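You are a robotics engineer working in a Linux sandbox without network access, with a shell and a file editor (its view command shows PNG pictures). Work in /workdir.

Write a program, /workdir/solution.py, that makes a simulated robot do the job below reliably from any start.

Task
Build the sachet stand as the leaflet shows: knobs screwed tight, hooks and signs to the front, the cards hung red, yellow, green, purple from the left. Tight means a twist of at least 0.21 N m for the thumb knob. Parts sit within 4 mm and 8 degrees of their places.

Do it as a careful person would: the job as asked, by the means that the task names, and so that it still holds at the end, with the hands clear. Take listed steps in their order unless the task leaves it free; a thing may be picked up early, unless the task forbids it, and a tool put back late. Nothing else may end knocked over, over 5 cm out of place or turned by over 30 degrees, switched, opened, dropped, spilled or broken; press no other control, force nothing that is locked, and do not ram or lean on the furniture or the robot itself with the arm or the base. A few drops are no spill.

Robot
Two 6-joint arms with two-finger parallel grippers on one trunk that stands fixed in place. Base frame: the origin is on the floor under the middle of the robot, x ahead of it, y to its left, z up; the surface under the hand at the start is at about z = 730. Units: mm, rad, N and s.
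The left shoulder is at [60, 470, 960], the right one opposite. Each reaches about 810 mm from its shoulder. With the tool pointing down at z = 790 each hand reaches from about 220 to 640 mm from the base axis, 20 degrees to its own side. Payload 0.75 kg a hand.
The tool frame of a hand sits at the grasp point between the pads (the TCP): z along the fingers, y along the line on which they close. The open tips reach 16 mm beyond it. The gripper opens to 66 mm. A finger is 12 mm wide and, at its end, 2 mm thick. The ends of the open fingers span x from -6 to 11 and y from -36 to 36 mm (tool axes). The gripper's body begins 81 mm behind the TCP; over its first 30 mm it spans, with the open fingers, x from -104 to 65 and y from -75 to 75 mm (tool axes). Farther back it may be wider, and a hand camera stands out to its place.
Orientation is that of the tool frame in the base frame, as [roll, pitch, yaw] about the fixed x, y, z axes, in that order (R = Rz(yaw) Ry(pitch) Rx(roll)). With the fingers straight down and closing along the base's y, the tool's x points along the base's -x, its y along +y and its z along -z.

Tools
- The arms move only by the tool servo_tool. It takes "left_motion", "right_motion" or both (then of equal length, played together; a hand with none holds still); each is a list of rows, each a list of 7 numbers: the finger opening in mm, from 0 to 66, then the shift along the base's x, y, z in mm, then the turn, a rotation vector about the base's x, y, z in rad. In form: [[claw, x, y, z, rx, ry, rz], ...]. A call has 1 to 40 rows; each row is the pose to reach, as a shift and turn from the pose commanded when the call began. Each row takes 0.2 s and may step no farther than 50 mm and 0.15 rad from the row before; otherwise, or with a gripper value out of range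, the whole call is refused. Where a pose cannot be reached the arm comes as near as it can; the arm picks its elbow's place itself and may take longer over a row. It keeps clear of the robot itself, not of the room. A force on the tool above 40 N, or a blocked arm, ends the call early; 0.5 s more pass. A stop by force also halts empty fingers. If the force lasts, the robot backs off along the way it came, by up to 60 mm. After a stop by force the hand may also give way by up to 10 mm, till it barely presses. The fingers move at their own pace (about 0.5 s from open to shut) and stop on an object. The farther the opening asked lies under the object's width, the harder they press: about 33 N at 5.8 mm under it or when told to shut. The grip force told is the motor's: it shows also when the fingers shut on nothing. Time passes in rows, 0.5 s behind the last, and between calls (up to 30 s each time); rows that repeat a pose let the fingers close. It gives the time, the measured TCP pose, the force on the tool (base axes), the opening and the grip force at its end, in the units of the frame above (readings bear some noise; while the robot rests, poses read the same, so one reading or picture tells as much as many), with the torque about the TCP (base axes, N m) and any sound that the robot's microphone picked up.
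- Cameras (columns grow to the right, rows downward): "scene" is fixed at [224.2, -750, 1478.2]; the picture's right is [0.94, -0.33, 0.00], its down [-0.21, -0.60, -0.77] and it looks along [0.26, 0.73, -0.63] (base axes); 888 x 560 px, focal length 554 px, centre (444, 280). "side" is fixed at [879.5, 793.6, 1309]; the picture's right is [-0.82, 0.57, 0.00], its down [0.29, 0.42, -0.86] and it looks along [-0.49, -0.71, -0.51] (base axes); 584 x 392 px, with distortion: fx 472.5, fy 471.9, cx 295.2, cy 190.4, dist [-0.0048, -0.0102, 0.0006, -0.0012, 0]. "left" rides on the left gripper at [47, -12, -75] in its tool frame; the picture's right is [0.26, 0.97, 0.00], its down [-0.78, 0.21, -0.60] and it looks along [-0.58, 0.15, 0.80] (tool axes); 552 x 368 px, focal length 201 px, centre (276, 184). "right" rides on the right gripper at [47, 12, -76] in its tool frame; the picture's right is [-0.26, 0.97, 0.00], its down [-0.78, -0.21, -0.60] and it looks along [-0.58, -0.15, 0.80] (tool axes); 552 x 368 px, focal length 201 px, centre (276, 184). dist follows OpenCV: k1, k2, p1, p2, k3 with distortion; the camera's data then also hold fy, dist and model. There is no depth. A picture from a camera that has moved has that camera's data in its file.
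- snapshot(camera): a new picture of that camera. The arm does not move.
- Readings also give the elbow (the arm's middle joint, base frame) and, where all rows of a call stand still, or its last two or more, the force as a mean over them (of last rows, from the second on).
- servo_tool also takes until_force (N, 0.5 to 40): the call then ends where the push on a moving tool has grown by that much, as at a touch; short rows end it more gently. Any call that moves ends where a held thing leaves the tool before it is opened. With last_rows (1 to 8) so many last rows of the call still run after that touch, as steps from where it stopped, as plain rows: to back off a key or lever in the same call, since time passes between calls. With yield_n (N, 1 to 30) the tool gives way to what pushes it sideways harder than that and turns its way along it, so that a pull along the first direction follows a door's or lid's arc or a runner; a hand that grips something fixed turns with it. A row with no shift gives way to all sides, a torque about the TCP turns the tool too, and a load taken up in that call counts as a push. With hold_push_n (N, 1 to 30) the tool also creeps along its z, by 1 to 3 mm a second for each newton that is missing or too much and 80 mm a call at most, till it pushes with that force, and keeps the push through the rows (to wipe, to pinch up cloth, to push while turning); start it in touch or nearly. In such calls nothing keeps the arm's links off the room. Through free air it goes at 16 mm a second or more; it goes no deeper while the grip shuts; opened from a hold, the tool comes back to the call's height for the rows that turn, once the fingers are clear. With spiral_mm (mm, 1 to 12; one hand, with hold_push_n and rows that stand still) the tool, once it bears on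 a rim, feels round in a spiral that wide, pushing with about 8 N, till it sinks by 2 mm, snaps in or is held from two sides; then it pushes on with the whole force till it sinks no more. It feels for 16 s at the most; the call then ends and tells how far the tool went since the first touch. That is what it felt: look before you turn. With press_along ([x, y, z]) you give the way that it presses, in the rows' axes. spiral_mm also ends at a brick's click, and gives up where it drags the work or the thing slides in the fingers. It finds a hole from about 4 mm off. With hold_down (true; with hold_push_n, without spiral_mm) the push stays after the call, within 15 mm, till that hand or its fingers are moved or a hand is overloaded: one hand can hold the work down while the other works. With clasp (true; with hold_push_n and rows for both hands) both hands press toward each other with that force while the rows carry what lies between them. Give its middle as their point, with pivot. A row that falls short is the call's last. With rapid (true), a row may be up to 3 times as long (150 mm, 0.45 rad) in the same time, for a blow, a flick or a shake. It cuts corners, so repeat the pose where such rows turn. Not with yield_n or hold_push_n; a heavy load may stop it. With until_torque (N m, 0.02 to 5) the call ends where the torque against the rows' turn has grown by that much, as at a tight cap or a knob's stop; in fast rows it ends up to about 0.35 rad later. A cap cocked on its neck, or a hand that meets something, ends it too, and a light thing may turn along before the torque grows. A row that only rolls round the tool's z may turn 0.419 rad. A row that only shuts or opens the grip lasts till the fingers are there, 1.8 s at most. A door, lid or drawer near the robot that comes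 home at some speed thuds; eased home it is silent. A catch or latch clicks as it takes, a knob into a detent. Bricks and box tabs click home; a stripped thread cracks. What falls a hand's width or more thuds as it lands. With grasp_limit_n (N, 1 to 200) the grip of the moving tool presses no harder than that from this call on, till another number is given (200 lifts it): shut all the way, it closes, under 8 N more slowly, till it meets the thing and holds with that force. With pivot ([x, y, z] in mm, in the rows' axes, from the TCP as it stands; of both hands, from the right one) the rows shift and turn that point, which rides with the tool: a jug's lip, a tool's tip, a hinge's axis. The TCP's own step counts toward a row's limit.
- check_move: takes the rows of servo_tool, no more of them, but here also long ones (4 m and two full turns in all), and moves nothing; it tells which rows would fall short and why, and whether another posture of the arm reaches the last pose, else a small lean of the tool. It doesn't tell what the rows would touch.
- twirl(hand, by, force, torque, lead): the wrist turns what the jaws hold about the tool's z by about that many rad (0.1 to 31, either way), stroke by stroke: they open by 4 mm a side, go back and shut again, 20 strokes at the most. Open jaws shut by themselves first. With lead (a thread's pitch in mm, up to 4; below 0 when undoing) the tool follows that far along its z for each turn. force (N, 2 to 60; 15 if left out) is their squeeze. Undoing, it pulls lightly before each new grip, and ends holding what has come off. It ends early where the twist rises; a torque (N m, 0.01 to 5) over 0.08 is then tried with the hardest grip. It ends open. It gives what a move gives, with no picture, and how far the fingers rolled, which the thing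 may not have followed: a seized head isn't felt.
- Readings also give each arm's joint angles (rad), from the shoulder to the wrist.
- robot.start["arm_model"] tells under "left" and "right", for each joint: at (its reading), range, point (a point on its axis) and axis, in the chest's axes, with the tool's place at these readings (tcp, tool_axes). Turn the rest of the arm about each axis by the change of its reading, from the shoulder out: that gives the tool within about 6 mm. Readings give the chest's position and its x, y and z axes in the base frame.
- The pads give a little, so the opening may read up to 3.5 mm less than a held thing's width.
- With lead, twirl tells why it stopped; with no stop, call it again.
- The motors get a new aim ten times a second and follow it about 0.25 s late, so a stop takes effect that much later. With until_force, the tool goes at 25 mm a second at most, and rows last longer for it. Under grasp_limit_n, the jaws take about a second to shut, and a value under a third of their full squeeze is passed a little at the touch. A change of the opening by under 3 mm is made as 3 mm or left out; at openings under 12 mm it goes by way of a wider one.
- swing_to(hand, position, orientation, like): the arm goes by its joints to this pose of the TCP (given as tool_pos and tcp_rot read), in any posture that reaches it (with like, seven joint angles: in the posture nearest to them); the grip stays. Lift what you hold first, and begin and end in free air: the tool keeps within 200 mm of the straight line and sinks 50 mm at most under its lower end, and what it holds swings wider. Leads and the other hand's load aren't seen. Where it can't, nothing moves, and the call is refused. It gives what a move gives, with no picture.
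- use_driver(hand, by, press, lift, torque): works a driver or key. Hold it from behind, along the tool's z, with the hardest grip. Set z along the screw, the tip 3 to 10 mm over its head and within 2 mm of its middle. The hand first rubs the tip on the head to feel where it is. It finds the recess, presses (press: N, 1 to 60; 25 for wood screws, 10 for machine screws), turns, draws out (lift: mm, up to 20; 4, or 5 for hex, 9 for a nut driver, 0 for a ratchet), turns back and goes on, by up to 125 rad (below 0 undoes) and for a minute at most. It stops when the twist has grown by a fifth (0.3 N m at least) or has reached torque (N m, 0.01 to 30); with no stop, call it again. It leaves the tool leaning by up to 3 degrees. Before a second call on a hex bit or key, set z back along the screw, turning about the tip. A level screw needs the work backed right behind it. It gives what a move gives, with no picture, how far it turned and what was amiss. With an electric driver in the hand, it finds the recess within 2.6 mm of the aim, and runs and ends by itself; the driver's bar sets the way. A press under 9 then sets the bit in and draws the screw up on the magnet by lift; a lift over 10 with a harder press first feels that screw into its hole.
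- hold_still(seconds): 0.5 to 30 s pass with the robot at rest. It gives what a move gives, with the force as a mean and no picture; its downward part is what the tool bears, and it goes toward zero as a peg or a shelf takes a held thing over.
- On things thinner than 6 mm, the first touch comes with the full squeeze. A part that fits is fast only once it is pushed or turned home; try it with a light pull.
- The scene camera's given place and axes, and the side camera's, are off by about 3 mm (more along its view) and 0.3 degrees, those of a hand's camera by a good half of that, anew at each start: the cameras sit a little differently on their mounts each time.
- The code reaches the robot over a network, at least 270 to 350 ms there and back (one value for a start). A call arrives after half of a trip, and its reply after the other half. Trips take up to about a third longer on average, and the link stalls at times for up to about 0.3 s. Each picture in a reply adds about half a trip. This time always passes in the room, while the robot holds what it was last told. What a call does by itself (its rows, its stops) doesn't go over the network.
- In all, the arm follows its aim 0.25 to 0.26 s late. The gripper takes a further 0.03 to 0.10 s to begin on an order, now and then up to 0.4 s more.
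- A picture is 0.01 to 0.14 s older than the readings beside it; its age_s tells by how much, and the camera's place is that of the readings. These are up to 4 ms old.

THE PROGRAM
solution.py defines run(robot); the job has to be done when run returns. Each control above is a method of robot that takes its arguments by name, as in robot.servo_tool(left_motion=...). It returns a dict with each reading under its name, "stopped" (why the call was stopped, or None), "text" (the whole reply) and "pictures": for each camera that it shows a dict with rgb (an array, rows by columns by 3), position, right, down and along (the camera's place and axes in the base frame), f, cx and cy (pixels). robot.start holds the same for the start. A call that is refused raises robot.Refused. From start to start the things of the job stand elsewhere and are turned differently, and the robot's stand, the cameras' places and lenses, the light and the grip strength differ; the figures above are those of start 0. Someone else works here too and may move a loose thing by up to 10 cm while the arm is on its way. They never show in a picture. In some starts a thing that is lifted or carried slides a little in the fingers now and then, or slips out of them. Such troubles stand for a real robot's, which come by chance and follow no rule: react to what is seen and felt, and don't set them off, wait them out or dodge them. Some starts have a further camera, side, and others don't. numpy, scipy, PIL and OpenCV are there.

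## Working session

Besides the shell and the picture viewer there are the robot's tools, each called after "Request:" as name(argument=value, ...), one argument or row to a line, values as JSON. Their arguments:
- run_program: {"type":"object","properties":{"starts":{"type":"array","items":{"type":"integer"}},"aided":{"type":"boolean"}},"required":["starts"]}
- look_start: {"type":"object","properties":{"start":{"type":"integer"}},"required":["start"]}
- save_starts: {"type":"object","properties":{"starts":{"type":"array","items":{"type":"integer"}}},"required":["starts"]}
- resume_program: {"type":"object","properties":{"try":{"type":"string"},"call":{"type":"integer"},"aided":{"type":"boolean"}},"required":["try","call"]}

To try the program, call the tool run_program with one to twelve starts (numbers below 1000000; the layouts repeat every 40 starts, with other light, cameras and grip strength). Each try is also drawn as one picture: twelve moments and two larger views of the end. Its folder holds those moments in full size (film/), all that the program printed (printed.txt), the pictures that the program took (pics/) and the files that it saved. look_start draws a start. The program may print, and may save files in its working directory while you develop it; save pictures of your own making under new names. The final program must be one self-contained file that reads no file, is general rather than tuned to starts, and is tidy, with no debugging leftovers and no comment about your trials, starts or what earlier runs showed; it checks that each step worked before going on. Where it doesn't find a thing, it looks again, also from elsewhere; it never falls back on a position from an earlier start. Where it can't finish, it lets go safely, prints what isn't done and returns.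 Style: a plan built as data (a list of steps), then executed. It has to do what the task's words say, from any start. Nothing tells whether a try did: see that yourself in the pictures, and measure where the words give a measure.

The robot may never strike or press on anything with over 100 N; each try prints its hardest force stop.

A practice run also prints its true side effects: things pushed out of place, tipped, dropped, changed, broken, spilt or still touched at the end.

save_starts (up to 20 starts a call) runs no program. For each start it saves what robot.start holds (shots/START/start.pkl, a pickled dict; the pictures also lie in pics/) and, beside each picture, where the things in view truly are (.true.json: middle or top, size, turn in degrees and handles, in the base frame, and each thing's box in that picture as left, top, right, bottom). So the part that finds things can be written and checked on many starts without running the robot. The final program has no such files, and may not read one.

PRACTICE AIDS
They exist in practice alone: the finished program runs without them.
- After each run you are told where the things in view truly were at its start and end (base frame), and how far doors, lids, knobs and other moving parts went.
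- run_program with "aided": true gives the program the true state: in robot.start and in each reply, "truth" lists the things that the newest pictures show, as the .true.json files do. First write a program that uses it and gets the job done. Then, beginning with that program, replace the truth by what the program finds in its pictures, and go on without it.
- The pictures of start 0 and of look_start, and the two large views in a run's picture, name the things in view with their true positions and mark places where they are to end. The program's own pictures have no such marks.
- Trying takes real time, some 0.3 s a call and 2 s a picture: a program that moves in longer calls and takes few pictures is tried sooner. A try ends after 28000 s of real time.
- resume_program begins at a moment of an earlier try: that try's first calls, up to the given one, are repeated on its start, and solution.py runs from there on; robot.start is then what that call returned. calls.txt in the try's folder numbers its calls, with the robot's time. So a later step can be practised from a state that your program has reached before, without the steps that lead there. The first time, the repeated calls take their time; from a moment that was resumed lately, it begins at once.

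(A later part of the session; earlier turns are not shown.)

```bash
cd /workdir && cat src/i_find.py
```

```text
# ---------------------------------------------------------------- finding things

GAZE = unit([0, -0.33, 1])
VIEWS = [f"view {i}" for i in range(4)]


@dataclass
class Rest:
    """One way for a thing to lie: its turn, the height of its middle over the table, and the doubt about both."""
    attitude: np.ndarray
    height: float
    lift: float = 0.1
    tilts: tuple = (0.05, 0.05)
    yaws: tuple = (-180, 180)


LEVEL = np.eye(3)
RESTS = {
    "foot": [Rest(LEVEL, 25)],
    "left tray": [Rest(LEVEL, 21.5, yaws=(-125, -55))],
    "right tray": [Rest(LEVEL, 19, yaws=(-125, -55))],
    "bar": [Rest(LEVEL, 18, 5, (13, 2.5))],
    "knob": [Rest(LEVEL, 16, 0.3, (0.5, 0.5), (0, 45))],
    "post": [Rest(Rx(np.pi / 2), 14, 4, (2, 3))],
    "plate": [], "header": [], "card": [],
    "hook": [Rest(Rx(rad(12)), 17, 3, (6, 2)), Rest(Ry(rad(95)), 17, 5, (6, 8)), Rest(Ry(rad(-95)), 17, 5, (6, 8))]}


@dataclass(eq=False)
class Guess:
    """A pose on a parent, and its doubt in the axes of another pose; the picture is the one that it was found in."""
    parent: str
    base: np.ndarray
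    doubt: np.ndarray
    about: np.ndarray = field(default_factory=pose)
    picture: Picture = None


@dataclass
class Suspicion:
    """That a thing has moved: by about a shift, with this doubt, both in the axes of a pose in its own frame."""
    doubt: np.ndarray
    about: np.ndarray = field(default_factory=pose)
    shift: tuple = (0, 0, 0)
    margin: float = 0.11

    def raise_about(self, estimate, name):
        frame = estimate.frames[name]
        frame.base = frame.base @ pose(self.about[:3, :3] @ self.shift)
        estimate.loosen(name, self.doubt, self.about)


Outlook = namedtuple("Outlook", "cost hand pose way", defaults=(None, None, None))
cost_of = itemgetter(0)


def slants(tilts, apart):
    """Directions that lean from straight down by these degrees, all round."""
    return [Rz(rad(toward)) @ Ry(-rad(tilt)) @ -Z for tilt in tilts for toward in range(0, 360, apart)]


def kind_of(name):
    return next((word for word in name.split() if word in RESTS), name)


def middle_of(name):
    points = corners(SHAPES[name].boxes).reshape(-1, 3)
    return (points.min(0) + points.max(0)) / 2


def discrepancy(name, A, B):
    """How far apart two poses put a thing; a knob looks the same turned, and so does a post."""
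    probes = corners(SHAPES[name].boxes[:1])[0] if kind_of(name) != "hook" else WIRE
    probes = probes * (Z if kind_of(name) in ("knob", "post") else 1)
    return norm(apply(A, probes) - apply(B, probes), axis=1).max()


def sweep(picture, eye, name, rest, centre, reach):
    """Scores a thing's colours and edges against a picture at every place and yaw of a patch of table; gives the best."""
    shape, middle, back = SHAPES[name], middle_of(name), inv(eye)
    size = norm(corners(shape.boxes)[..., :2] - middle[:2], axis=2).max()
    step = float(np.clip(size / 25 + 1.2, 2.5, 9))
    grid = np.stack(np.meshgrid(*(np.arange(-r, r + 1, step) for r in np.broadcast_to(reach, 2)), [0]), -1).reshape(-1, 3)
    shifts, centre = (grid @ back[:3, :3].T).astype(np.float32), np.r_[centre[:2], TABLE + rest.height]
    scale = max(0.6 * step * picture.f / norm(centre - eye[:3, 3]), 1.3)
    kinds, paints = np.unique(shape.samples[:, 12].astype(int)), np.unique(shape.spots[:, 6].astype(int))
    nearness = np.exp(-0.5 * (np.arange(256) / 4 / scale) ** 2) - 0.35
    layers = [(100 * nearness).astype(np.int8)[picture.edge_distance(MATERIALS[m], b)] for m in kinds for b in range(DIRECTIONS)]
    layers += [(100 * cv2.dilate(picture.material(MATERIALS[m]), None) - 60).astype(np.int8) for m in paints]
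    layers = np.stack([np.pad(layers.pop(0) * (picture.blocked == 0), 1) for _ in range(len(layers))])
    (width, height), random, found = picture.size + 2, np.random.default_rng(0), []

    def read(points, alive, layer_at):
        points = points.astype(np.float32) + shifts[alive, None]
        u, v = (points[..., k] / np.maximum(points[..., 2], 10) for k in (0, 1))
        column = np.clip(u * picture.f + picture.centre[0] + 1.5, 0, width - 1).astype(np.int32)
        row = np.clip(v * picture.f + picture.centre[1] + 1.5, 0, height - 1).astype(np.int32)
        return layers.ravel()[(layer_at(u, v) * height + row) * width + column] / 100

    for yaw in np.arange(*rad(rest.yaws), 1.4 * step / size):
        R = Rz(yaw) @ rest.attitude
        T = pose(centre - R @ middle, R)
        C, alive, scores = back @ T, np.arange(len(grid)), np.zeros(len(grid))
        spots, s = shape.turned_to(inv(C)[:3, 3]), facing(picture, name, shape, C)
        if len(spots):
            scores += 0.6 * read(apply(C, spots[:, :3]), alive, lambda u, v: len(kinds) * DIRECTIONS + np.searchsorted(paints, spots[:, 6])).mean(1)
            alive = np.flatnonzero(scores > min(scores.max() - 0.2, np.percentile(scores, 97)))
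        s = s.only(~hidden(inv(C)[:3, 3], s.points, shape.solids))
        s = s.only(random.permutation(len(s.points))[:130])
        weights = s.weights * np.where(s.outline, 1, 0.4)
        for some in (slice(20), slice(20, None)):
            t = (s.tangents[some] @ C[:3, :3].T * s.sides[some, None]).astype(np.float32).T
            first = np.searchsorted(kinds, s.materials[some]) * DIRECTIONS
            bins = lambda u, v: (np.arctan2(u * t[2] - t[0], t[1] - v * t[2]) * DIRECTIONS / 2 / np.pi + DIRECTIONS + 0.5).astype(np.int32)
            scores[alive] += read(apply(C, s.points[some]), alive, lambda u, v: first + bins(u, v) % DIRECTIONS) @ weights[some] / weights.sum()
            alive = alive[np.argsort(-scores[alive])[:len(alive) // 6 + 60]]
        found += [(scores[i], shifted(T, grid[i])) for i in alive[:40]]
    return found, step, size


class Finding(Cell):
    refound, witness = None, ()

    def park(self, hand):
        """Takes a hand out of the other's way."""
        T = leaning((260, -400 * SIDE[hand], 1060))
        if norm(self.arms[hand].true_pose()[:3, 3] - T[:3, 3]) > 60:
            self.travel(hand, T)

    def strain(self, hand, T, gap, obstacles):
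        """How ill a tool pose suits an arm; infinite where the arm cannot take it. The fingertips may come close."""
        arm = self.arms[hand]
        q = arm.solve(T)
        if joint_room(q) < 0.02 or q[2] < 0.42:
            return np.inf
        room = separation(arm.boxes(q, gap), obstacles)
        room[:len(SLACK)] += SLACK
        if room.min() < 3:
            return np.inf
        lacks = [(40, 0.3 - joint_room(q)), (300, 0.06 - joint_room(q)), (25, STRAIGHT - q[2]), (40, 0.75 - q[2]), (10, 0.45 - q[4]),
                 (0.6, 14 - room[2 * len(FINGER):].min()), (0.4, 8 - room.min())]
        return sum(weight * max(lack, 0) for weight, lack in lacks)

    def outlooks(self, hand, point, distance, way, cost):
        """The tool poses at which a hand's camera looks that way at a point, each with its cost."""
        arm, mount = self.arms[hand], self.estimate.frames[hand].base
        level = Rotation.align_vectors([way], [mount[:3, :3] @ GAZE])[0].as_matrix()
        for roll in rad(np.arange(0, 360, 30)):
            R = turn(roll * way) @ level
            T = pose(point - distance * way - R @ mount[:3, 3], R)
            q = arm.solve(T)
            if joint_room(q) > 0.1:
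                yield Outlook(cost + 3 * np.abs(q - arm.q).max(), hand, T, way)

    def easiest(self, outlooks, obstacles):
        """The outlook that costs least with its strain, among those that keep well clear of each hand's obstacles."""
        best = Outlook(np.inf)
        for cost, hand, T, way in sorted(outlooks, key=cost_of):
            arm = self.arms[hand]
            if cost < best.cost and self.clearance(hand, [arm.solve(T)], obstacles[hand])[0] > 35:
                best = min(best, Outlook(cost + self.strain(hand, T, arm.gap, obstacles[hand]), hand, T, way), key=cost_of)
        return best

    def vantage(self, point, distance, used, hands, wish):
        """Takes a hand's camera to where it sees a point from a direction not yet used."""
        outlooks = []
        for way in (-Z, *slants((18, 35, 50), 45)):
            cost = 0.3 * angle_between(way, wish) + sum(max(40 - angle_between(way, other), 0) for other in used)
            outlooks += [outlook for hand in hands for outlook in self.outlooks(hand, point, distance, way, cost)]
        best = self.easiest(outlooks, {hand: self.obstacles(hand, [OTHER[hand]]) for hand in hands})
        if not best.hand:
            raise Trouble("no camera gets a view there")
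        self.park(OTHER[best.hand])
        self.travel(best.hand, best.pose)
        return best

    def keep(self, picture):
        """Holds on to a picture for later searches; a hand's picture gets a frame of its own, where its camera was."""
        if picture.name in HANDS:
            names = [view.name for view in self.views if view.name not in self.grey]
            name = next((n for n in VIEWS if n not in names), None) or names[0]
            self.estimate.put(name, picture.name, np.eye(4), np.zeros(6))
            self.estimate.attach(name, None)
            picture.name = name
        self.views = [view for view in self.views if view.name != picture.name] + [picture]
        self.look(picture.name, self.things(), picture)

    def view(self, point, distance, used=(), hands=HANDS, wish=-Z):
        outlook = self.vantage(point, distance, used, hands, wish)
        self.keep(self.snap(outlook.hand))
        return outlook.way

    def look_afresh(self):
        self.views = []
        for camera in sorted(set(self.grey) - set(HANDS)):
            self.keep(self.snap(camera))

    def lineage(self, name):
        """A thing and what it rests on, from the table up."""
        parent = self.estimate.frames[name].parent
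        return (self.lineage(parent) if parent in SHAPES else []) + [name]

    def company(self, name):
        """A thing and all that rests on it."""
        return [name] + [n for n in self.things() if name in self.lineage(n)[:-1]]

    def surroundings(self, name):
        """The room that other things take; a tray or the foot would push the parts aside."""
        others = [n for n in self.things() if name not in self.lineage(n) and (n in BASES or name not in BASES)]
        return np.concatenate([TRUNK, *(placed(self.pose(n), SHAPES[n].boxes) for n in others)])

    def guesses(self, picture, name, centre, reach):
        """The likeliest few poses of a thing that differ from each other and leave room for the other things."""
        others, middle, found, out = self.surroundings(name), middle_of(name), [], []
        for rest in RESTS[kind_of(name)]:
            poses, step, size = sweep(picture, self.pose(picture.name), name, rest, centre, reach)
            doubt, about = np.r_[0.6 * step, 0.6 * step, rest.lift, rad(rest.tilts), step / size], pose(middle, rest.attitude.T)
            found += [(score, Guess(None, T, doubt, about, picture), 3 * step, step + rest.lift) for score, T in poses]
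        for score, guess, apart, overlap in sorted(found, key=lambda f: -f[0])[:400]:
            if len(out) < 4 and score > 0.05 and all(discrepancy(name, guess.base, other.base) > apart for other in out):
                if separation(placed(guess.base, SHAPES[name].boxes), others).min() > -2 - overlap:
                    out.append(guess)
        return out

    def evidence(self, picture, fit):
        """How well a picture bears the fitted things out by their edges and colours: above zero for them, below against."""
        colours = np.concatenate([self.estimate.likeness(picture, name, fit.step) for name in fit.counts])
        weight = min(len(colours), 8)
        share = (12 * fit.share + weight * colours.sum() / max(len(colours), 1)) / (12 + weight)
        return (share - 0.6) * np.sqrt(sum(fit.counts.values()))

    def judge(self, name, guess):
        """Takes a guess for true and fits it to the kept pictures; gives what each of them says to it."""
        estimate, verdicts = self.estimate, []
        estimate.put(name, guess.parent, guess.base, np.zeros(6), SHAPES[name])
        estimate.loosen(name, guess.doubt, guess.about)
        if guess.picture in self.views:
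            estimate.ride(name, guess.picture.name)
        for picture in sorted(self.views[::-1], key=lambda view: view is not guess.picture):
            fit = estimate.fit(picture, self.company(name))
            verdicts.append(self.evidence(picture, fit) * (0.6 if picture.name in self.grey else 1))
            if verdicts[-1] > 0:
                estimate.accept(fit)
            elif sum(verdicts) < -1:
                break
        return np.array(verdicts)

    def decide(self, name, guesses, enough):
        """Keeps the guess that two pictures bear out better than any rival. Gives the best guess's pose, and if it was kept."""
        estimate, trials = self.estimate, []
        if name not in estimate.frames:
            estimate.put(name, None, np.eye(4), np.zeros(6), SHAPES[name])
            estimate.frames[name].shown = False
        before = estimate.save()
        for guess in list(guesses):
            verdicts = self.judge(name, guess)
            if guess.picture and separation(placed(self.pose(name), SHAPES[name].boxes), self.surroundings(name)).min() < -6:
                verdicts = np.array([-2.0])
            trials.append((verdicts.sum() + 1.5 * bool(guess.parent), (verdicts > 0.3).sum(), self.pose(name), estimate.save()))
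            estimate.restore(before)
            if verdicts.sum() < -1:
                guesses.remove(guess)
        merit, witnesses, T, after = max(trials, key=lambda trial: trial[0], default=(0, 0, None, None))
        rivals = [m for m, _, U, _ in trials if 9 < discrepancy(name, T, U)
                  and separation(placed(T, SHAPES[name].boxes), placed(U, SHAPES[name].boxes)).min() < 0]
        kept = merit > enough and witnesses > (enough > 2) and merit - max(rivals, default=0) > enough / 4
        if kept:
            estimate.restore(after)
        return (T if merit > 1 else None), kept

    def locate(self, name, centre, reach, seats=()):
        """Finds a thing in one of some seats or anywhere in a patch of table, looking from elsewhere as long as in doubt."""
        guesses, searched, used = list(seats), [], []
        size = np.ptp(corners(SHAPES[name].boxes).reshape(-1, 3), axis=0).max()
        for attempt in range(6):
            best, kept = self.decide(name, guesses, 3.5) if attempt == 0 and seats else (None, False)
            if not kept:
                for view in self.views[::-1]:
                    if view not in searched and (size > 250 or view.name not in self.grey) and len(guesses) < 10:
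                        guesses += self.guesses(view, name, centre, reach)
                        searched.append(view)
                best, kept = self.decide(name, guesses, 3.5 if attempt < 4 else 2)
            if kept:
                return
            aim = np.r_[centre[:2] + 0.5 * np.multiply(reach, ring(0, 0, attempt > 0, 3)[attempt % 3]), TABLE]
            aim = aim if best is None else apply(best, middle_of(name))
            used.append(self.view(aim, 240 + 0.5 * size if best is not None else 400, used, self.free_hands()))
        raise Trouble(f"the {name} is not to be seen")

    def free_hands(self):
        return [hand for hand in HANDS if not self.arms[hand].held]

    def suspect(self, pictures, name, suspicions):
        """Adds much doubt about a thing where it then fits the pictures clearly better, as it does when it has shifted.

        A picture that the thing fits poorly in any case counts for little.
        """
        estimate, before, trials = self.estimate, self.estimate.save(), []
        for suspicion in (Suspicion(np.zeros(6), margin=0), *suspicions):
            suspicion.raise_about(estimate, name)
            doubted, fits = estimate.save(), []
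            for picture in pictures:
                fits.append(estimate.fit(picture, [name], 3 if trials else 1))
                if fits[-1].merit > 0.51:
                    estimate.accept(fits[-1])
            if not trials or self.in_touch(name):
                trials.append(([fit.merit for fit in fits], [fit.counts[name] for fit in fits], suspicion.margin, doubted))
            estimate.restore(before)
        merits, counts, margins, states = zip(*trials)
        merits = np.average(merits, 1, np.sqrt(np.min(counts, 0) + 0.01) * np.maximum(np.max(merits, 0) - 0.5, 0.03))
        best = np.argmax(np.r_[merits[0], np.where(merits > 0.6, merits - margins, 0)[1:]])
        estimate.restore(states[best])
        return best > 0

    def in_touch(self, name):
        """A held thing has to be between the pads."""
        pads = [placed(arm.true_pose(), PADS) for arm in self.arms.values() if arm.held == name]
        return all(separation(placed(self.pose(name), SHAPES[name].boxes), pad).min() < 4 for pad in pads)

    def roll_call(self, picture):
        """Makes sure that a picture does not show a tray or the foot to have been moved."""
        estimate = self.estimate
        for name in sorted(set(BASES) & set(self.things()) - {self.refound}):
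            here, before = estimate.fit(picture, self.company(name)), estimate.save()
            if here.counts[name] < 30 or here.merit > 0.66:
                continue
            for guess in self.guesses(picture, name, apply(self.pose(name), middle_of(name)), 115):
                estimate.put(name, None, guess.base, np.zeros(6))
                estimate.loosen(name, guess.doubt, guess.about)
                there = estimate.fit(picture, self.company(name))
                estimate.restore(before)
                if there.counts[name] >= 30 and there.merit > max(here.merit + 0.15, 0.66):
                    raise Lost(name, "has been moved")

    def borne_out(self, name, pictures):
        return sum(self.evidence(picture, self.estimate.fit(picture, self.company(name))) for picture in pictures)

    def verify(self, pictures, name, marks, doubt):
        """Fits a thing and its neighbours to some pictures, and makes sure that it is there."""
        self.suspect(pictures, name, [Suspicion(doubt, pose(middle_of(name), self.pose(name)[:3, :3].T))])
        for picture in pictures:
            self.look(picture.name, marks, picture)
        if self.borne_out(name, pictures) < -1.2 and name != self.refound:
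            raise Lost(name)
        self.refound = None

    def settle_on_trays(self):
        """Loose parts that lie on a tray ride with it."""
        for tray, name in product(TRAYS, set(self.things()) - set(BASES)):
            point = apply(self.estimate.relative(name, tray), middle_of(name)) - SHAPES[tray].boxes[0, 0]
            if not self.estimate.frames[name].parent and np.all(np.abs(point[:2]) < SHAPES[tray].boxes[0, 4, :2]):
                self.estimate.attach(name, tray)

    def refind(self, name):
        """Looks afresh for a thing, and for what it lay on, around the place where it was last known."""
        self.view(apply(self.pose(name), middle_of(name)), 340, (), self.free_hands())
        for thing in self.lineage(name):
            frame = self.estimate.frames[thing]
            seat = Guess(frame.parent, frame.base, spread(12, 0.05, 0.1, 4) if thing in BASES else spread(2, 1, 1, 2))
            if thing == name or self.borne_out(thing, self.views) < 1.5:
                self.locate(thing, apply(self.pose(thing), middle_of(thing)), 150, [seat])
        self.settle_on_trays()
        self.refound = name


# ---------------------------------------------------------------- the first look round

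POST_RACK = [Guess("left tray", pose((x, 0, 8)), spread(0.4, 0.5, 0.1, 1)) for x in (-35, 35)]
HOOK_RACK = [Guess("left tray", pose((-30 + 48 * i, -155, 22), Rx(rad(3))), spread(0.4, 1.5, 0.4, 2)) for i in range(4)]
CARD_RACK = [Guess("right tray", pose((x, 125, 8)), spread(0.5, 1, 0.1, 1)) for x in (-96, -32, 32, 96)]
SIGN_RACKS = {name: [Guess("right tray", pose((0, y, 8)), spread(0.4, 1, 0.1, 0.4))] for name, y in (("plate", -90), ("header", 0))}
TABLE_TOP = boxes_from([((150, 1200), (-1500, 1500), (TABLE - 60, TABLE))])
UNSEEN = boxes_from([((230, 1200), (-1500, 1500), (TABLE, 965)), ((560, 1200), (-1500, 1500), (TABLE, 1040))])
BASES = {"right tray": ((450, -380), (170, 230)), "left tray": ((450, 280), (170, 230)), "foot": ((450, -50), (210, 260))}


class Survey(Finding):
    def spot_on(self, name, x, y):
        return apply(self.pose(name), (x, y, 8))

    def forget(self, names):
        for name in set(names) & set(self.things()):
            self.estimate.frames[name].shown = False

    def find_bases(self):
        """Finds the trays and the foot, then the table's edge."""
        for hand in HANDS if self.things() else ():
            self.park(hand)
        self.forget(BASES)
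        self.fixed = np.concatenate([TABLE_TOP, UNSEEN])
        self.look_afresh()
        for name, (centre, reach) in BASES.items():
            self.decide(name, [g for view in self.views for g in self.guesses(view, name, np.array(centre), reach)], 1.5)
        for hand, arm in self.arms.items():
            self.slide(hand, shifted(arm.true_pose(), (1065 - arm.true_pose()[2, 3]) * Z), 30)
        for (name, (centre, reach)), hands in zip(BASES.items(), (["right"], ["left"], HANDS)):
            known = name in self.things()
            self.view(apply(self.pose(name), middle_of(name)) if known else np.r_[centre, TABLE], 420, (), hands)
            self.locate(name, np.array(centre), reach, [Guess(None, self.pose(name), spread(12, 0.05, 0.1, 2))] if known else [])
        self.find_edge()

    def find_edge(self):
        """Finds where the table ends before the trays, and keeps the arms from the leaflet and the rest of the table."""
        trays = np.array([corners(placed(self.pose(n), SHAPES[n].boxes[:1]))[0] for n in TRAYS])
        front, back, middle = trays[..., 0].min(), trays[..., 0].max(), trays[..., 1].mean()
        guesses = [Guess(None, pose((front - d, middle, TABLE)), [9, 0, 0.3, 0, 0, 0.01]) for d in (20, 45, 70)]
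        before, trials = self.estimate.save(), []
        for guess in guesses:
            trials.append((self.judge("edge", guess).sum(), self.pose("edge")[0, 3]))
            self.estimate.restore(before)
        merit, edge = max(trials)
        self.edge = min(edge, front - 10) if merit > 2 else front - 15
        self.fixed = np.concatenate([TABLE_TOP, boxes_from([
            ((back + 40, 1200), (middle - 280, middle + 280), (TABLE, 1020)), ((back + 170, 1200), (-1500, 1500), (TABLE, 1500)),
            ((edge, 1200), (-1500, trays[..., 1].min() - 70), (TABLE, 930)), ((edge, 1200), (trays[..., 1].max() + 260, 1500), (TABLE, 1100))])])

    def survey_right_tray(self):
        centre = self.spot_on("right tray", 0, 20)
        self.view(self.spot_on("right tray", 0, 90) + 60 * Z, 300, (), ["right"], X - Z)
        self.roll_call(self.views[-1])
        self.forget([*SIGN_RACKS, *(colour + " card" for colour in COLOURS)])
        for name, seats in SIGN_RACKS.items():
            self.locate(name, centre, 200, seats)
        for colour in COLOURS:
            self.locate(colour + " card", centre, 200, CARD_RACK)
        self.unsurveyed.discard("right tray")
        self.settle_on_trays()

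    def survey_left_tray(self):
        way = self.view(self.spot_on("left tray", 30, -130), 300, (), ["left"])
        self.view(self.spot_on("left tray", -30, -130), 320, [way], ["left"])
        self.roll_call(self.views[-1])
        self.forget(name for name in SHAPES if kind_of(name) in ("post", "hook", "knob", "bar"))
        for i, seat in enumerate(POST_RACK, 1):
            self.locate(f"post {i}", self.spot_on("left tray", 0, -60), 200, [seat])
        loose = [i for i, seat in enumerate(HOOK_RACK, 1) if not self.decide(f"hook {i}", [seat], 3.5)[1]]
        for i in (1, 2):
            self.locate(f"knob {i}", self.spot_on("left tray", 90, -30), 120)
        self.locate("bar", self.spot_on("left tray", -70, -110), (190, 120))
        for i in loose:
            self.locate(f"hook {i}", apply(self.pose("left tray") @ HOOK_RACK[i - 1].base, middle_of("hook 1")), 120, [HOOK_RACK[i - 1]])
        self.unsurveyed.discard("left tray")
        self.settle_on_trays()
```

```bash
cd /workdir && cat src/k_foot.py src/j_hands.py && cat dev/log.py
```

```text
# ---------------------------------------------------------------- bringing the foot within reach

GYRATION, STRIDE, SOCKET_GRIP = 155.0, 25.0, 30.0
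LEANS = np.array([[0, 0], [1, 0], [-1, 0], [0, 1], [0, -1]]) * np.sin(rad(30))
HOLDS = [(hand, np.array(socket, float), lean) for hand in HANDS for socket in SOCKETS for lean in LEANS]


def turned(vectors, yaw):
    c, s = np.cos(yaw), np.sin(yaw)
    return np.stack([c * vectors[..., 0] - s * vectors[..., 1], s * vectors[..., 0] + c * vectors[..., 1]], -1)


def dragged(states, sockets, shifts):
    """Where the foot (x, y, yaw) gets to when one of its sockets is pulled over the table like a pin."""
    lever = turned(sockets, states[:, 2])
    swing = (lever[:, 0] * shifts[:, 1] - lever[:, 1] * shifts[:, 0]) / (GYRATION ** 2 + (lever ** 2).sum(1))
    return np.c_[states[:, :2] + lever + shifts - turned(lever, swing), wrap(states[:, 2] + swing)]


def half_depth(states):
    """How far the foot reaches from its middle along the base's x."""
    return 152 * np.abs(np.cos(states[..., 2])) + 62 * np.abs(np.sin(states[..., 2]))


def room_on_table(states, outlines):
    """The distance from the foot to the nearest of some rectangles, each given by its four corners."""
    own = states[:, None, :2] + turned(rectangle(0, 0, 304, 124)[None], states[:, None, 2])
    room = np.full(len(states), np.inf)
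    for outline in outlines:
        sides = np.broadcast_to(unit(np.diff(outline[:3], axis=0)), (len(states), 2, 2))
        axes = np.concatenate([sides, unit(np.diff(own[:, :3], axis=1))], 1).transpose(0, 2, 1)
        a, b = own @ axes, outline @ axes
        room = np.minimum(room, np.maximum(a.min(1) - b.max(1), b.min(1) - a.max(1)).max(1))
    return room


def drag_plan(start, held, toll, graspable, arrived):
    """The cheapest row of (hold, foot state) to a good place; changes of grip and tight spots cost extra."""
    sockets = np.array([socket for _, socket, _ in HOLDS])
    strides = STRIDE * ring(0, 0, 1, 12)
    least = np.full((len(HOLDS), 64, 90, 90), 255, np.uint8)
    reached, regripped, waiting = np.zeros((0, 5), np.float32), np.zeros(least.shape[1:], bool), {}

    def cells_of(nodes):
        return nodes[:, 3].astype(int), *(np.floor(nodes[:, :3] / [15, 15, rad(4)]).astype(int) % least.shape[1:]).T

    def queue(cost, states, hold, parents):
        nodes = np.c_[states, hold, parents].astype(np.float32)
        nodes = nodes[(least[cells_of(nodes)] > cost) & graspable(states, np.asarray(hold))]
        nodes = nodes[np.unique(np.ravel_multi_index(cells_of(nodes), least.shape), return_index=True)[1]]
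        if len(nodes):
            least[cells_of(nodes)] = cost
            waiting.setdefault(cost, []).append(nodes)

    for hold in range(len(HOLDS)):
        queue(0 if hold == held else 8, start[None], [hold], [-1])
    while waiting and (cost := min(waiting)) < 220:
        nodes = np.vstack(waiting.pop(cost))
        nodes = nodes[least[cells_of(nodes)] == cost]
        tolls = toll(nodes[:, :3])
        nodes, tolls = nodes[tolls >= 0], tolls[tolls >= 0]
        (hold, *cells), numbers = cells_of(nodes), len(reached) + np.arange(len(nodes))
        reached = np.vstack([reached, nodes])
        misfit = arrived(nodes[:, :3])
        if len(nodes) and misfit.min() < 1:
            path, number = [], numbers[misfit.argmin()]
            while number >= 0:
                path.insert(0, (int(reached[number, 3]), reached[number, :3].astype(float)))
                number = int(reached[number, 4])
            return path
        for extra in set(tolls.tolist()):
            each = np.repeat(np.flatnonzero(tolls == extra), len(strides))
            moved = dragged(nodes[each, :3], sockets[hold[each]], np.resize(strides, (len(each), 2)))
            queue(cost + 1 + extra, moved, hold[each], numbers[each])
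        fresh = np.flatnonzero(~regripped[tuple(cells)])
        regripped[tuple(cells)] = True
        for other in range(len(HOLDS) if len(fresh) else 0):
            queue(cost + 8 + bool(HOLDS[other][2].any()), nodes[fresh, :3], np.full(len(fresh), other), numbers[fresh])
    return None


class FootWork(Hands):
    def foot_state(self):
        T = self.pose("foot")
        return np.array([T[0, 3], T[1, 3], yaw_of(T)])

    def outline(self, name):
        return corners(placed(self.pose(name), SHAPES[name].boxes[:1]))[0, [0, 4, 6, 2], :2]

    def outlines(self):
        """What the foot must not run into on the table."""
        return [self.outline(n) for n in self.things() if n != "foot" and self.estimate.frames[n].parent is None]

    def awkwardness(self, states):
        """How ill a place suits the stand: it should face the robot, near the table's edge, each stud in a hand's reach."""
        studs = states[:, None, :2] + turned(np.array(SOCKETS, float)[None], states[:, None, 2])
        reach = np.min([norm(studs - shoulder(hand)[:2], axis=2) for hand in HANDS], 0).max(1)
        yaw = wrap(states[:, 2] + np.pi / 2)
        overhang = self.edge + half_depth(states) - states[:, 0]
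        cost = (states[:, 0] - self.edge) + 0.4 * np.abs(states[:, 1]) + 2 * np.abs(deg(yaw)) + 4 * np.maximum(reach - 540, 0)
        hooks = np.array([self.pose(n) for n in self.things() if "hook" in n])
        room = (np.abs(studs[:, :, None] - hooks[:, :2, 3]) * [0.7, 1]).max(3) - 45 * np.abs(hooks[:, 2, 0])
        cost += np.maximum(95 - room.min((1, 2)), 0)
        return cost + 4 * np.maximum(np.maximum(overhang, TRUNK_FRONT + 102 - states[:, 0]), 0) + 4 * np.maximum(6 - room_on_table(states, self.outlines()), 0)

    def least_awkwardness(self):
        x, y, yaw = np.meshgrid(self.edge + np.arange(64, 130, 6), np.arange(-300, 200, 5), rad(np.arange(-114, -65, 3)))
        return self.awkwardness(np.c_[x.ravel(), y.ravel(), yaw.ravel()]).min()

    def socket_grips(self, hold):
        _, socket, lean = HOLDS[hold]
        approach = np.r_[lean, -np.sqrt(1 - lean @ lean)]
        return [grip_at(np.r_[socket, SOCKET_GRIP], closing, approach) for closing in (X, -X, Y, -Y) if closing @ approach == 0]

    def plan_drag(self, enough, barred, held, nudge, overhang):
        """The foot may nudge a tray a little, and hang over the table's edge a little: any farther and it catches there."""
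        start, outlines = self.foot_state(), self.outlines()
        least = min(-nudge, room_on_table(start[None], outlines)[0] - 0.5)
        front = min(start[0] - half_depth(start) - 1, self.edge - overhang)
        back = max(start[0] + half_depth(start) + 1, self.fixed[1, 0, 0] - self.fixed[1, 4, 0] - 10)
        tall = np.array([self.pose(n)[:2, 3] for n in self.things() if "card" in n or "post" in n])
        shoulders, sockets, leans = (np.array(v) for v in zip(*[(shoulder(h), s, lean) for h, s, lean in HOLDS]))

        def toll(states):
            depth, room = half_depth(states), room_on_table(states, outlines)
            tolls = np.array([14, 5, 1, 0])[np.digitize(room, [-3, 3, 10])] + np.digitize(self.edge + depth - states[:, 0], [10, 20, 30])
            return np.where((states[:, 0] - depth > front) & (states[:, 0] + depth < back) & (room > least), tolls, -1)

        def graspable(states, hold):
            point, lean = states[:, :2] + turned(sockets[hold], states[:, 2]), turned(leans[hold], states[:, 2])
            clear = norm((point - 95 * lean)[:, None] - tall, axis=2).min(1, initial=999) > 95
            clear &= point[:, 0] > TRUNK_FRONT + 62 + 55 * norm(lean, axis=1) + 200 * np.maximum(lean[:, 0], 0)
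            for bad, state in barred:
                clear &= (hold != bad) | (norm(states[:, :2] - state[:2], axis=1) + 150 * np.abs(wrap(states[:, 2] - state[2])) > 22)
            return clear & (norm(point - 205 * lean - shoulders[hold, :2], axis=1) < 580)

        return drag_plan(start, held, toll, graspable, lambda states: self.awkwardness(states) / enough)

    def stroke(self, hand, grip, states):
        """Readings that carry a gripped socket through as many of these foot states as the arm can."""
        arm, obstacles, path = self.arms[hand], self.obstacles(hand, ["foot", OTHER[hand]]), []
        for x, y, yaw in states:
            q = arm.solve(flat(x, y, TABLE, yaw) @ grip)
            if joint_room(q) < 0.03 or path and np.abs(q - path[-1]).max() > 0.7 or self.clearance(hand, [q], obstacles, 46)[0] < 9:
                break
            path.append(q)
        return path

    def leave_socket(self, hand):
        self.rest(hand)
        self.fingers(hand, 52)
        self.back_off(hand, "foot")
        self.estimate.loosen("foot", spread(1, 0, 0, 0.5))
        self.look(hand, self.near("foot", 450))

    def bring_foot(self):
        """Drags the heavy foot by its sockets to the station, a short way at a time."""
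        enough, hold, grip, barred, plan = self.least_awkwardness() + 22, None, None, [], None
        for attempt in range(60):
            now = self.foot_state()
            if not plan or len(plan) == 1 or norm(now[:2] - plan[0][1][:2]) + 150 * abs(wrap(now[2] - plan[0][1][2])) > 14:
                plan = (self.plan_drag(enough + attempt, barred, hold, 8, 30)
                        or self.plan_drag(enough + attempt + 40, barred, hold, 18, 45))
            if plan is None:
                raise Trouble("there is no way to bring the foot within reach")
            while len(plan) > 1 and plan[0][0] != plan[1][0]:
                plan.pop(0)
            states = [now] + [state for _, state in takewhile(lambda node: node[0] == plan[0][0], plan[1:])]
            if hold is not None and (len(plan) == 1 or plan[0][0] != hold or not self.holds_on(HOLDS[hold][0], grip, states)):
                self.leave_socket(HOLDS[hold][0])
                hold = None
            if len(plan) == 1:
                return
            hand, socket, _ = HOLDS[plan[0][0]]
            if hold is None:
                grip = max(self.socket_grips(plan[0][0]), key=lambda g: self.stroke_merit(hand, g, states))
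                feasible = len(self.stroke(hand, grip, states))
                if feasible < min(3, len(states)):
                    barred, plan = barred + [(plan[0][0], states[feasible])], None
                    continue
                self.park(OTHER[hand])
                self.reach_for(hand, "foot", grip, 52)
                if not 27 < self.fingers(hand, 0) < 36:
                    raise Lost("foot", "is not between the fingers")
                hold = plan[0][0]
            count = min(6, len(self.stroke(hand, grip, states)))
            plan = plan[max(count - 1, 0):]
            if count < 2 or self.pull(hand, socket, grip, states[:count]) < 8:
                barred, plan = barred + [(hold, states[1])], None
        raise Trouble("the foot did not get within reach")

    def holds_on(self, hand, grip, states):
        """Tells whether the fingers are still low enough on the socket, and the arm can go on."""
        height = apply(self.arms[hand].true_pose(), PAD)[2] - TABLE
        return height < SOCKET_GRIP + 13 and len(self.stroke(hand, grip, states)) > 1

    def stroke_merit(self, hand, grip, states):
        path = self.stroke(hand, grip, states)
        return len(path) - 0.1 * max((abs(q[5]) for q in path), default=0)

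    def pull(self, hand, socket, grip, states):
        """The foot holds the arm back, so the arm aims a little beyond; a stop by force only ends the stroke early."""
        arm, start = self.arms[hand], apply(self.arms[hand].true_pose(), PAD)
        poses = [flat(x, y, TABLE, yaw) @ grip for x, y, yaw in states]
        poses.append(shifted(poses[-1], 9 * unit(poses[-1][:3, 3] - poses[-2][:3, 3])))
        self.urge(hand, [arm.solve(between(a, b, share)) for a, b in zip(poses, poses[1:]) for share in (0.5, 1)])
        pad = apply(arm.true_pose(), PAD)
        yaw = states[np.argmin([norm(apply(T, PAD) - pad) for T in poses[:-1]])][2]
        self.estimate.put("foot", None, flat(*(pad[:2] - turned(socket, yaw)), TABLE, yaw), spread(0.5, 0.05, 0.1))
        self.estimate.loosen("foot", spread(5, 0, 0, 6), pose((*socket, 0)))
        brushed = [tray for tray in TRAYS if room_on_table(np.array(states), [self.outline(tray)]).min() < 12]
        for tray in brushed:
            self.estimate.loosen(tray, spread(5, 0, 0, 2))
        if not 27 < arm.gap < 36:
            raise Lost("foot", "slipped out of the fingers")
        self.look(hand, ["foot", *brushed])
        picture = self.snap("scene")
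        self.look("scene", ["foot", *brushed], picture)
        self.roll_call(picture)
        return norm(pad - start)


# ---------------------------------------------------------------- taking hold and letting go

PAD, STANDOFF = np.array([2.5, 0, 5.0]), 27.0


def grip_at(point, closing, approach):
    """The tool's pose in a thing's frame, with the middle of the pads at that point."""
    y, z = unit(closing), unit(approach)
    R = np.c_[np.cross(y, z), y, z]
    return pose(point - R @ PAD, R)


def backed(T, distance):
    return T @ pose((0, 0, -distance))


class Hands(Survey):
    def near(self, name, radius=260):
        """The things around one thing, itself first."""
        middle = self.pose(name)[:3, 3]
        return [name] + [n for n in self.things() if n != name and norm(self.pose(n)[:2, 3] - middle[:2]) < radius]

    def standing_off(self, hand, name, T, distance):
        """Readings up to that far back from a tool pose, as the arm's length and the room allow."""
        arm, obstacles = self.arms[hand], self.obstacles(hand, [name, OTHER[hand]])
        for far in np.arange(distance, STANDOFF, -9):
            q = arm.solve(within_reach(hand, backed(T, far)))
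            if joint_room(q) > 0.02 and self.clearance(hand, [q], obstacles, arm.opening)[0] > 6:
                return q
        return arm.solve(backed(T, STANDOFF))

    def reach_for(self, hand, name, grip, opening):
        """Brings the open fingers round a thing."""
        arm = self.arms[hand]
        arm.opening = opening
        self.travel(hand, arm.pose_at(self.standing_off(hand, name, self.pose(name) @ grip, 2 * STANDOFF)))
        picture = self.snap(hand)
        self.roll_call(picture)
        self.verify([picture], name, self.near(name), spread(10, 2, 1, 6))
        self.slide(hand, backed(self.pose(name) @ grip, STANDOFF))
        self.look(hand, self.near(name))
        self.settle(hand, backed(self.pose(name) @ grip, STANDOFF), tolerance(2, 5, 2, axis=arm.true_pose()[:3, 2]), PAD, 2)
        self.slide(hand, self.pose(name) @ grip, 8)
        if self.settle(hand, self.pose(name) @ grip, tolerance(1.3, 1.5, 2, axis=arm.true_pose()[:3, 2]), PAD, 3) > 4:
            raise Lost(name, "keeps the fingers off")

    def back_off(self, hand, name):
        """Draws the open fingers straight back from a thing, and then a little farther."""
        start = self.arms[hand].true_pose()
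        path = self.line(hand, backed(start, STANDOFF), 9)
        self.follow(hand, path + list(np.linspace(path[-1], self.standing_off(hand, name, start, 1.8 * STANDOFF), 3)[1:]))

    def take(self, hand, name, grip):
        """Closes the fingers on a thing; from then on it rides with the tool, flat between the pads."""
        arm, estimate = self.arms[hand], self.estimate
        self.reach_for(hand, name, grip.skew @ grip.pose, grip.opening)
        if not max(grip.width - 3.6, 0.4 * grip.width) < self.fingers(hand, 0) < grip.width + 2.5:
            raise Lost(name, "is not between the fingers")
        estimate.frames[name].base = estimate.frames[name].base @ grip.skew
        estimate.attach(name, arm.tool)
        arm.held, arm.grasp = name, arm.gap
        self.align_with_pads(hand, grip.pose)

    def align_with_pads(self, hand, grip):
        arm, estimate = self.arms[hand], self.estimate
        name, pads = arm.held, pose(PAD)
        estimate.loosen(name, [0.5, 3, 0.5, rad(5), rad(1.2), rad(5)], grip @ pads)
        for _ in range(2):
            off = inv(pads) @ estimate.relative(name, arm.tool) @ grip @ pads
            A = np.zeros((6, len(estimate.P)))
            A[:, estimate.frames[name].columns] = adjoint(inv(grip @ pads))
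            estimate.observe(A[1::2], -np.r_[off[:3, 3], rotvec(off[:3, :3])][1::2], [0.25, rad(0.7), rad(0.7)])

    def tool_for(self, hand, T):
        """The tool's pose at which the held thing has this pose."""
        arm = self.arms[hand]
        return T @ inv(self.estimate.relative(arm.held, arm.tool))
# ======== dev logging for the whole job
from itertools import groupby
def trace(name,after):
    f=getattr(Job,name)
    def g(s,*a,**k):
        r=f(s,*a,**k); after(s,r,*a,**k); return r
    setattr(Job,name,g)
def st(c,h,t):
    a=c.arms[h]; say(t,show(a.true_pose()),'gap %.1f sq %.0f'%(a.gap,a.squeeze),'F',a.force.round())
def table(c,edge):
    trays=np.array([corners(placed(c.pose(n),SHAPES[n].boxes[:1]))[0] for n in ('left tray','right tray')]); back,middle=trays[...,0].max(),trays[...,1].mean(); c.edge=edge
    c.fixed=np.concatenate([TABLE_TOP,boxes_from([((back+40,1200),(middle-280,middle+280),(TABLE,1020)),((back+170,1200),(-1500,1500),(TABLE,1500)),((edge,1200),(-1500,trays[...,1].min()-70),(TABLE,930)),((edge,1200),(trays[...,1].max()+260,1500),(TABLE,1100))])])
fl=lambda v:' '.join('%.1f'%x for x in v)
def sstate(c,h,seat):
    name=c.arms[h].held; C=c.estimate.doubt(name,seat.on,seat.corner)
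    return '[%s | %s] sd %s Fz %.0f'%(fl(c.offset(name,seat)-seat.depth*Z),fl(deg(rotvec((inv(seat.frame(c.estimate))@c.pose(name))[:3,:3]))),fl(np.sqrt(np.diag(C)[:3])),c.arms[h].force[2])
KEYS={'post':'square post','hook':'display hook','knob':'thumb knob','bar':'cross bar','plate':'sachet price plate','header':'spice header','foot':'sachet stand foot','red':'chilli sachet card','yellow':'turmeric sachet card','green':'mint sachet card','purple':'masala sachet card'}
def truth_of(c,name):
    key=KEYS.get(name.split()[0])
    if key not in TRUTH: return ''
    m=apply(c.pose(name),middle_of(name)); t=min(TRUTH[key],key=lambda t:norm(np.array(t['centre'])-m))
    return 'est %s y%.0f t%.0f truth d%s y%d t%d'%(m.round(),deg(yaw_of(c.pose(name))),angle_between(c.pose(name)[:3,2],Z),(np.array(t['centre'])-m).round(1),t['yaw'],t['tilt'])
trace('plan_drag',lambda c,p,*a: say('foot',show(c.pose('foot')),p and [(k,len(list(v))-1) for k,v in groupby(x[0] for x in p)]))
trace('pull',lambda c,r,hand,socket,grip,states: st(c,hand,'pulled %.0f'%r))
for nm in ('hover','feel_in','push_home'): trace(nm,lambda c,r,h,seat,*a,nm=nm,**k: say(nm,sstate(c,h,seat)))
def wit_(c,r,h,seat):
    if not c.witness: return say('NO WITNESS')
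    p=apply(c.pose(c.arms[h].held),seat.corner); d=p-c.pose(OTHER[h])[:3,3]; e=p-c.pose(h)[:3,3]
    say('  witness far %.0f tilt %.0f toward %.0f vs own %.0f closing %.0f'%(norm(d),angle_between(d,-Z),deg(np.arctan2(d[1],d[0])),angle_between(d,e),angle_between(d,c.arms[h].true_pose()[:3,1])))
trace('call_witness',wit_)
def wat_(c,r,h,marks,*a):
    n=c.arms[h].held; T=c.estimate.relative(n,h+' tool')@pose(middle_of(n)); ref='bar' if 'bar' in c.fitted else 'foot'
    say('  held',n,'in tool',fl(T[:3,3]),'|',truth_of(c,n)[4:].split('] ',1)[-1],'| ref',truth_of(c,ref).split('truth')[-1])
trace('watch',wat_)
trace('take',lambda c,r,h,name,*a,**k: st(c,h,'took '+name))
trace('lift',lambda c,r,h,*a,**k: st(c,h,'lifted'))
trace('hang',lambda c,r,h,seat: say('hung',sstate(c,h,seat)))
trace('way_for',lambda c,r,name,*a,**k: say('  way',name,round(r[0],1),r[1] and [(h,n,int(angle_between(KINDS[kind_of(name)].grips[n].pose[:3,2],-Z)),s.on,int(s.place[0,3])) for h,n,s in r[1]]))
trace('let_go',lambda c,r,h,seat,*a: say('seated',c.errand.name,fl(c.offset(c.errand.name,seat)),truth_of(c,c.errand.name)))
trace('roll',lambda c,r,h,ang,**k: say('  roll %.0f q6 %.0f twist %.2f'%(deg(ang),deg(c.arms[h].q[5]),c.arms[h].twist)))
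trace('refind',lambda c,r,name: say('REFOUND',name,c.estimate.frames[name].parent,truth_of(c,name)))
trace('survey_left_tray',lambda c,r: [say('  found',n,c.estimate.frames[n].parent,truth_of(c,n)) for n in c.things() if 'tray' not in n]+[say('edge %.0f'%c.edge)])
_ev=Job.evidence; _sus=Job.suspect; _ver=Job.verify; _dec=Job.decide; _judge=Job.judge; LAST={}
def ev_(s,*a):
    LAST['ev']=r=_ev(s,*a); return r
def sus_(s,picture,name,*a):
    T=s.pose(name); r=_sus(s,picture,name,*a)
    if r: say('SHIFTED',name,'DOWN'*int(norm(T-s.pose(name))>3))
    return r
def ver_(s,hand,name,*a):
    LAST['ev']=0
    T=s.pose(name)
    try: return _ver(s,hand,name,*a)
    finally: say('  verify',name,'%.1f'%LAST.get('ev',0),'moved',fl(difference(T,s.pose(name))[0]),truth_of(s,name))
def judge_(s,*a):
    v=_judge(s,*a); LAST.setdefault('J',[]).append(v); return v
def dec_(s,name,*a):
    LAST['J']=J=[]; r=_dec(s,name,*a); J.sort(key=lambda v:-v.sum()); say('  decide',name,r[1],len(J),*[v.round(1) for v in J[:2]]); return r
Job.evidence,Job.suspect,Job.verify,Job.decide,Job.judge=ev_,sus_,ver_,dec_,judge_
_print=print
def print(*a,**k):
    if 'file' not in k and 'flush' not in k and SAVE[0]: say('!!',*a)
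    else: _print(*a,**k)
def go_on(c,first,last=99):
    import traceback
    steps=list(PLAN[first:last])
    while steps:
        step=steps[0]; i=PLAN.index(step); say('==',i,step.title,'rss %.0f'%(__import__('resource').getrusage(0).ru_maxrss/1024))
        try: ok=c.carry_out(step)
        except Exception: say('CRASH',traceback.format_exc()[-900:]); ok=False
        if not ok: _print('failed at',i,step.title); c.stand_down(); return
        steps,c.again=sorted(c.again,key=PLAN.index)+steps[1:],[]
        dump(c,'s%02d.pkl'%i)
    _print('done; cpu %.0f'%time.process_time())
_bo=Job.borne_out
def bo_(s,name,pics):
    LAST['ev']=r=_bo(s,name,pics)
    if s.step and s.step.action==Job.inspect: say('  inspect',name,'%.1f'%r,truth_of(s,name).split('truth')[-1])
    return r
Job.borne_out=bo_
def resume(robot,run,start,tag):
    import glob
    d='/workdir/runs/%03d_start%d'%(run,start)
    return load((glob.glob(f'{d}/{tag}.pkl')+sorted(glob.glob(f'{d}/o/{tag}_*.pkl')))[0],Spy(robot))
def run(robot):
    go_on(Job(Spy(robot)),0)
```

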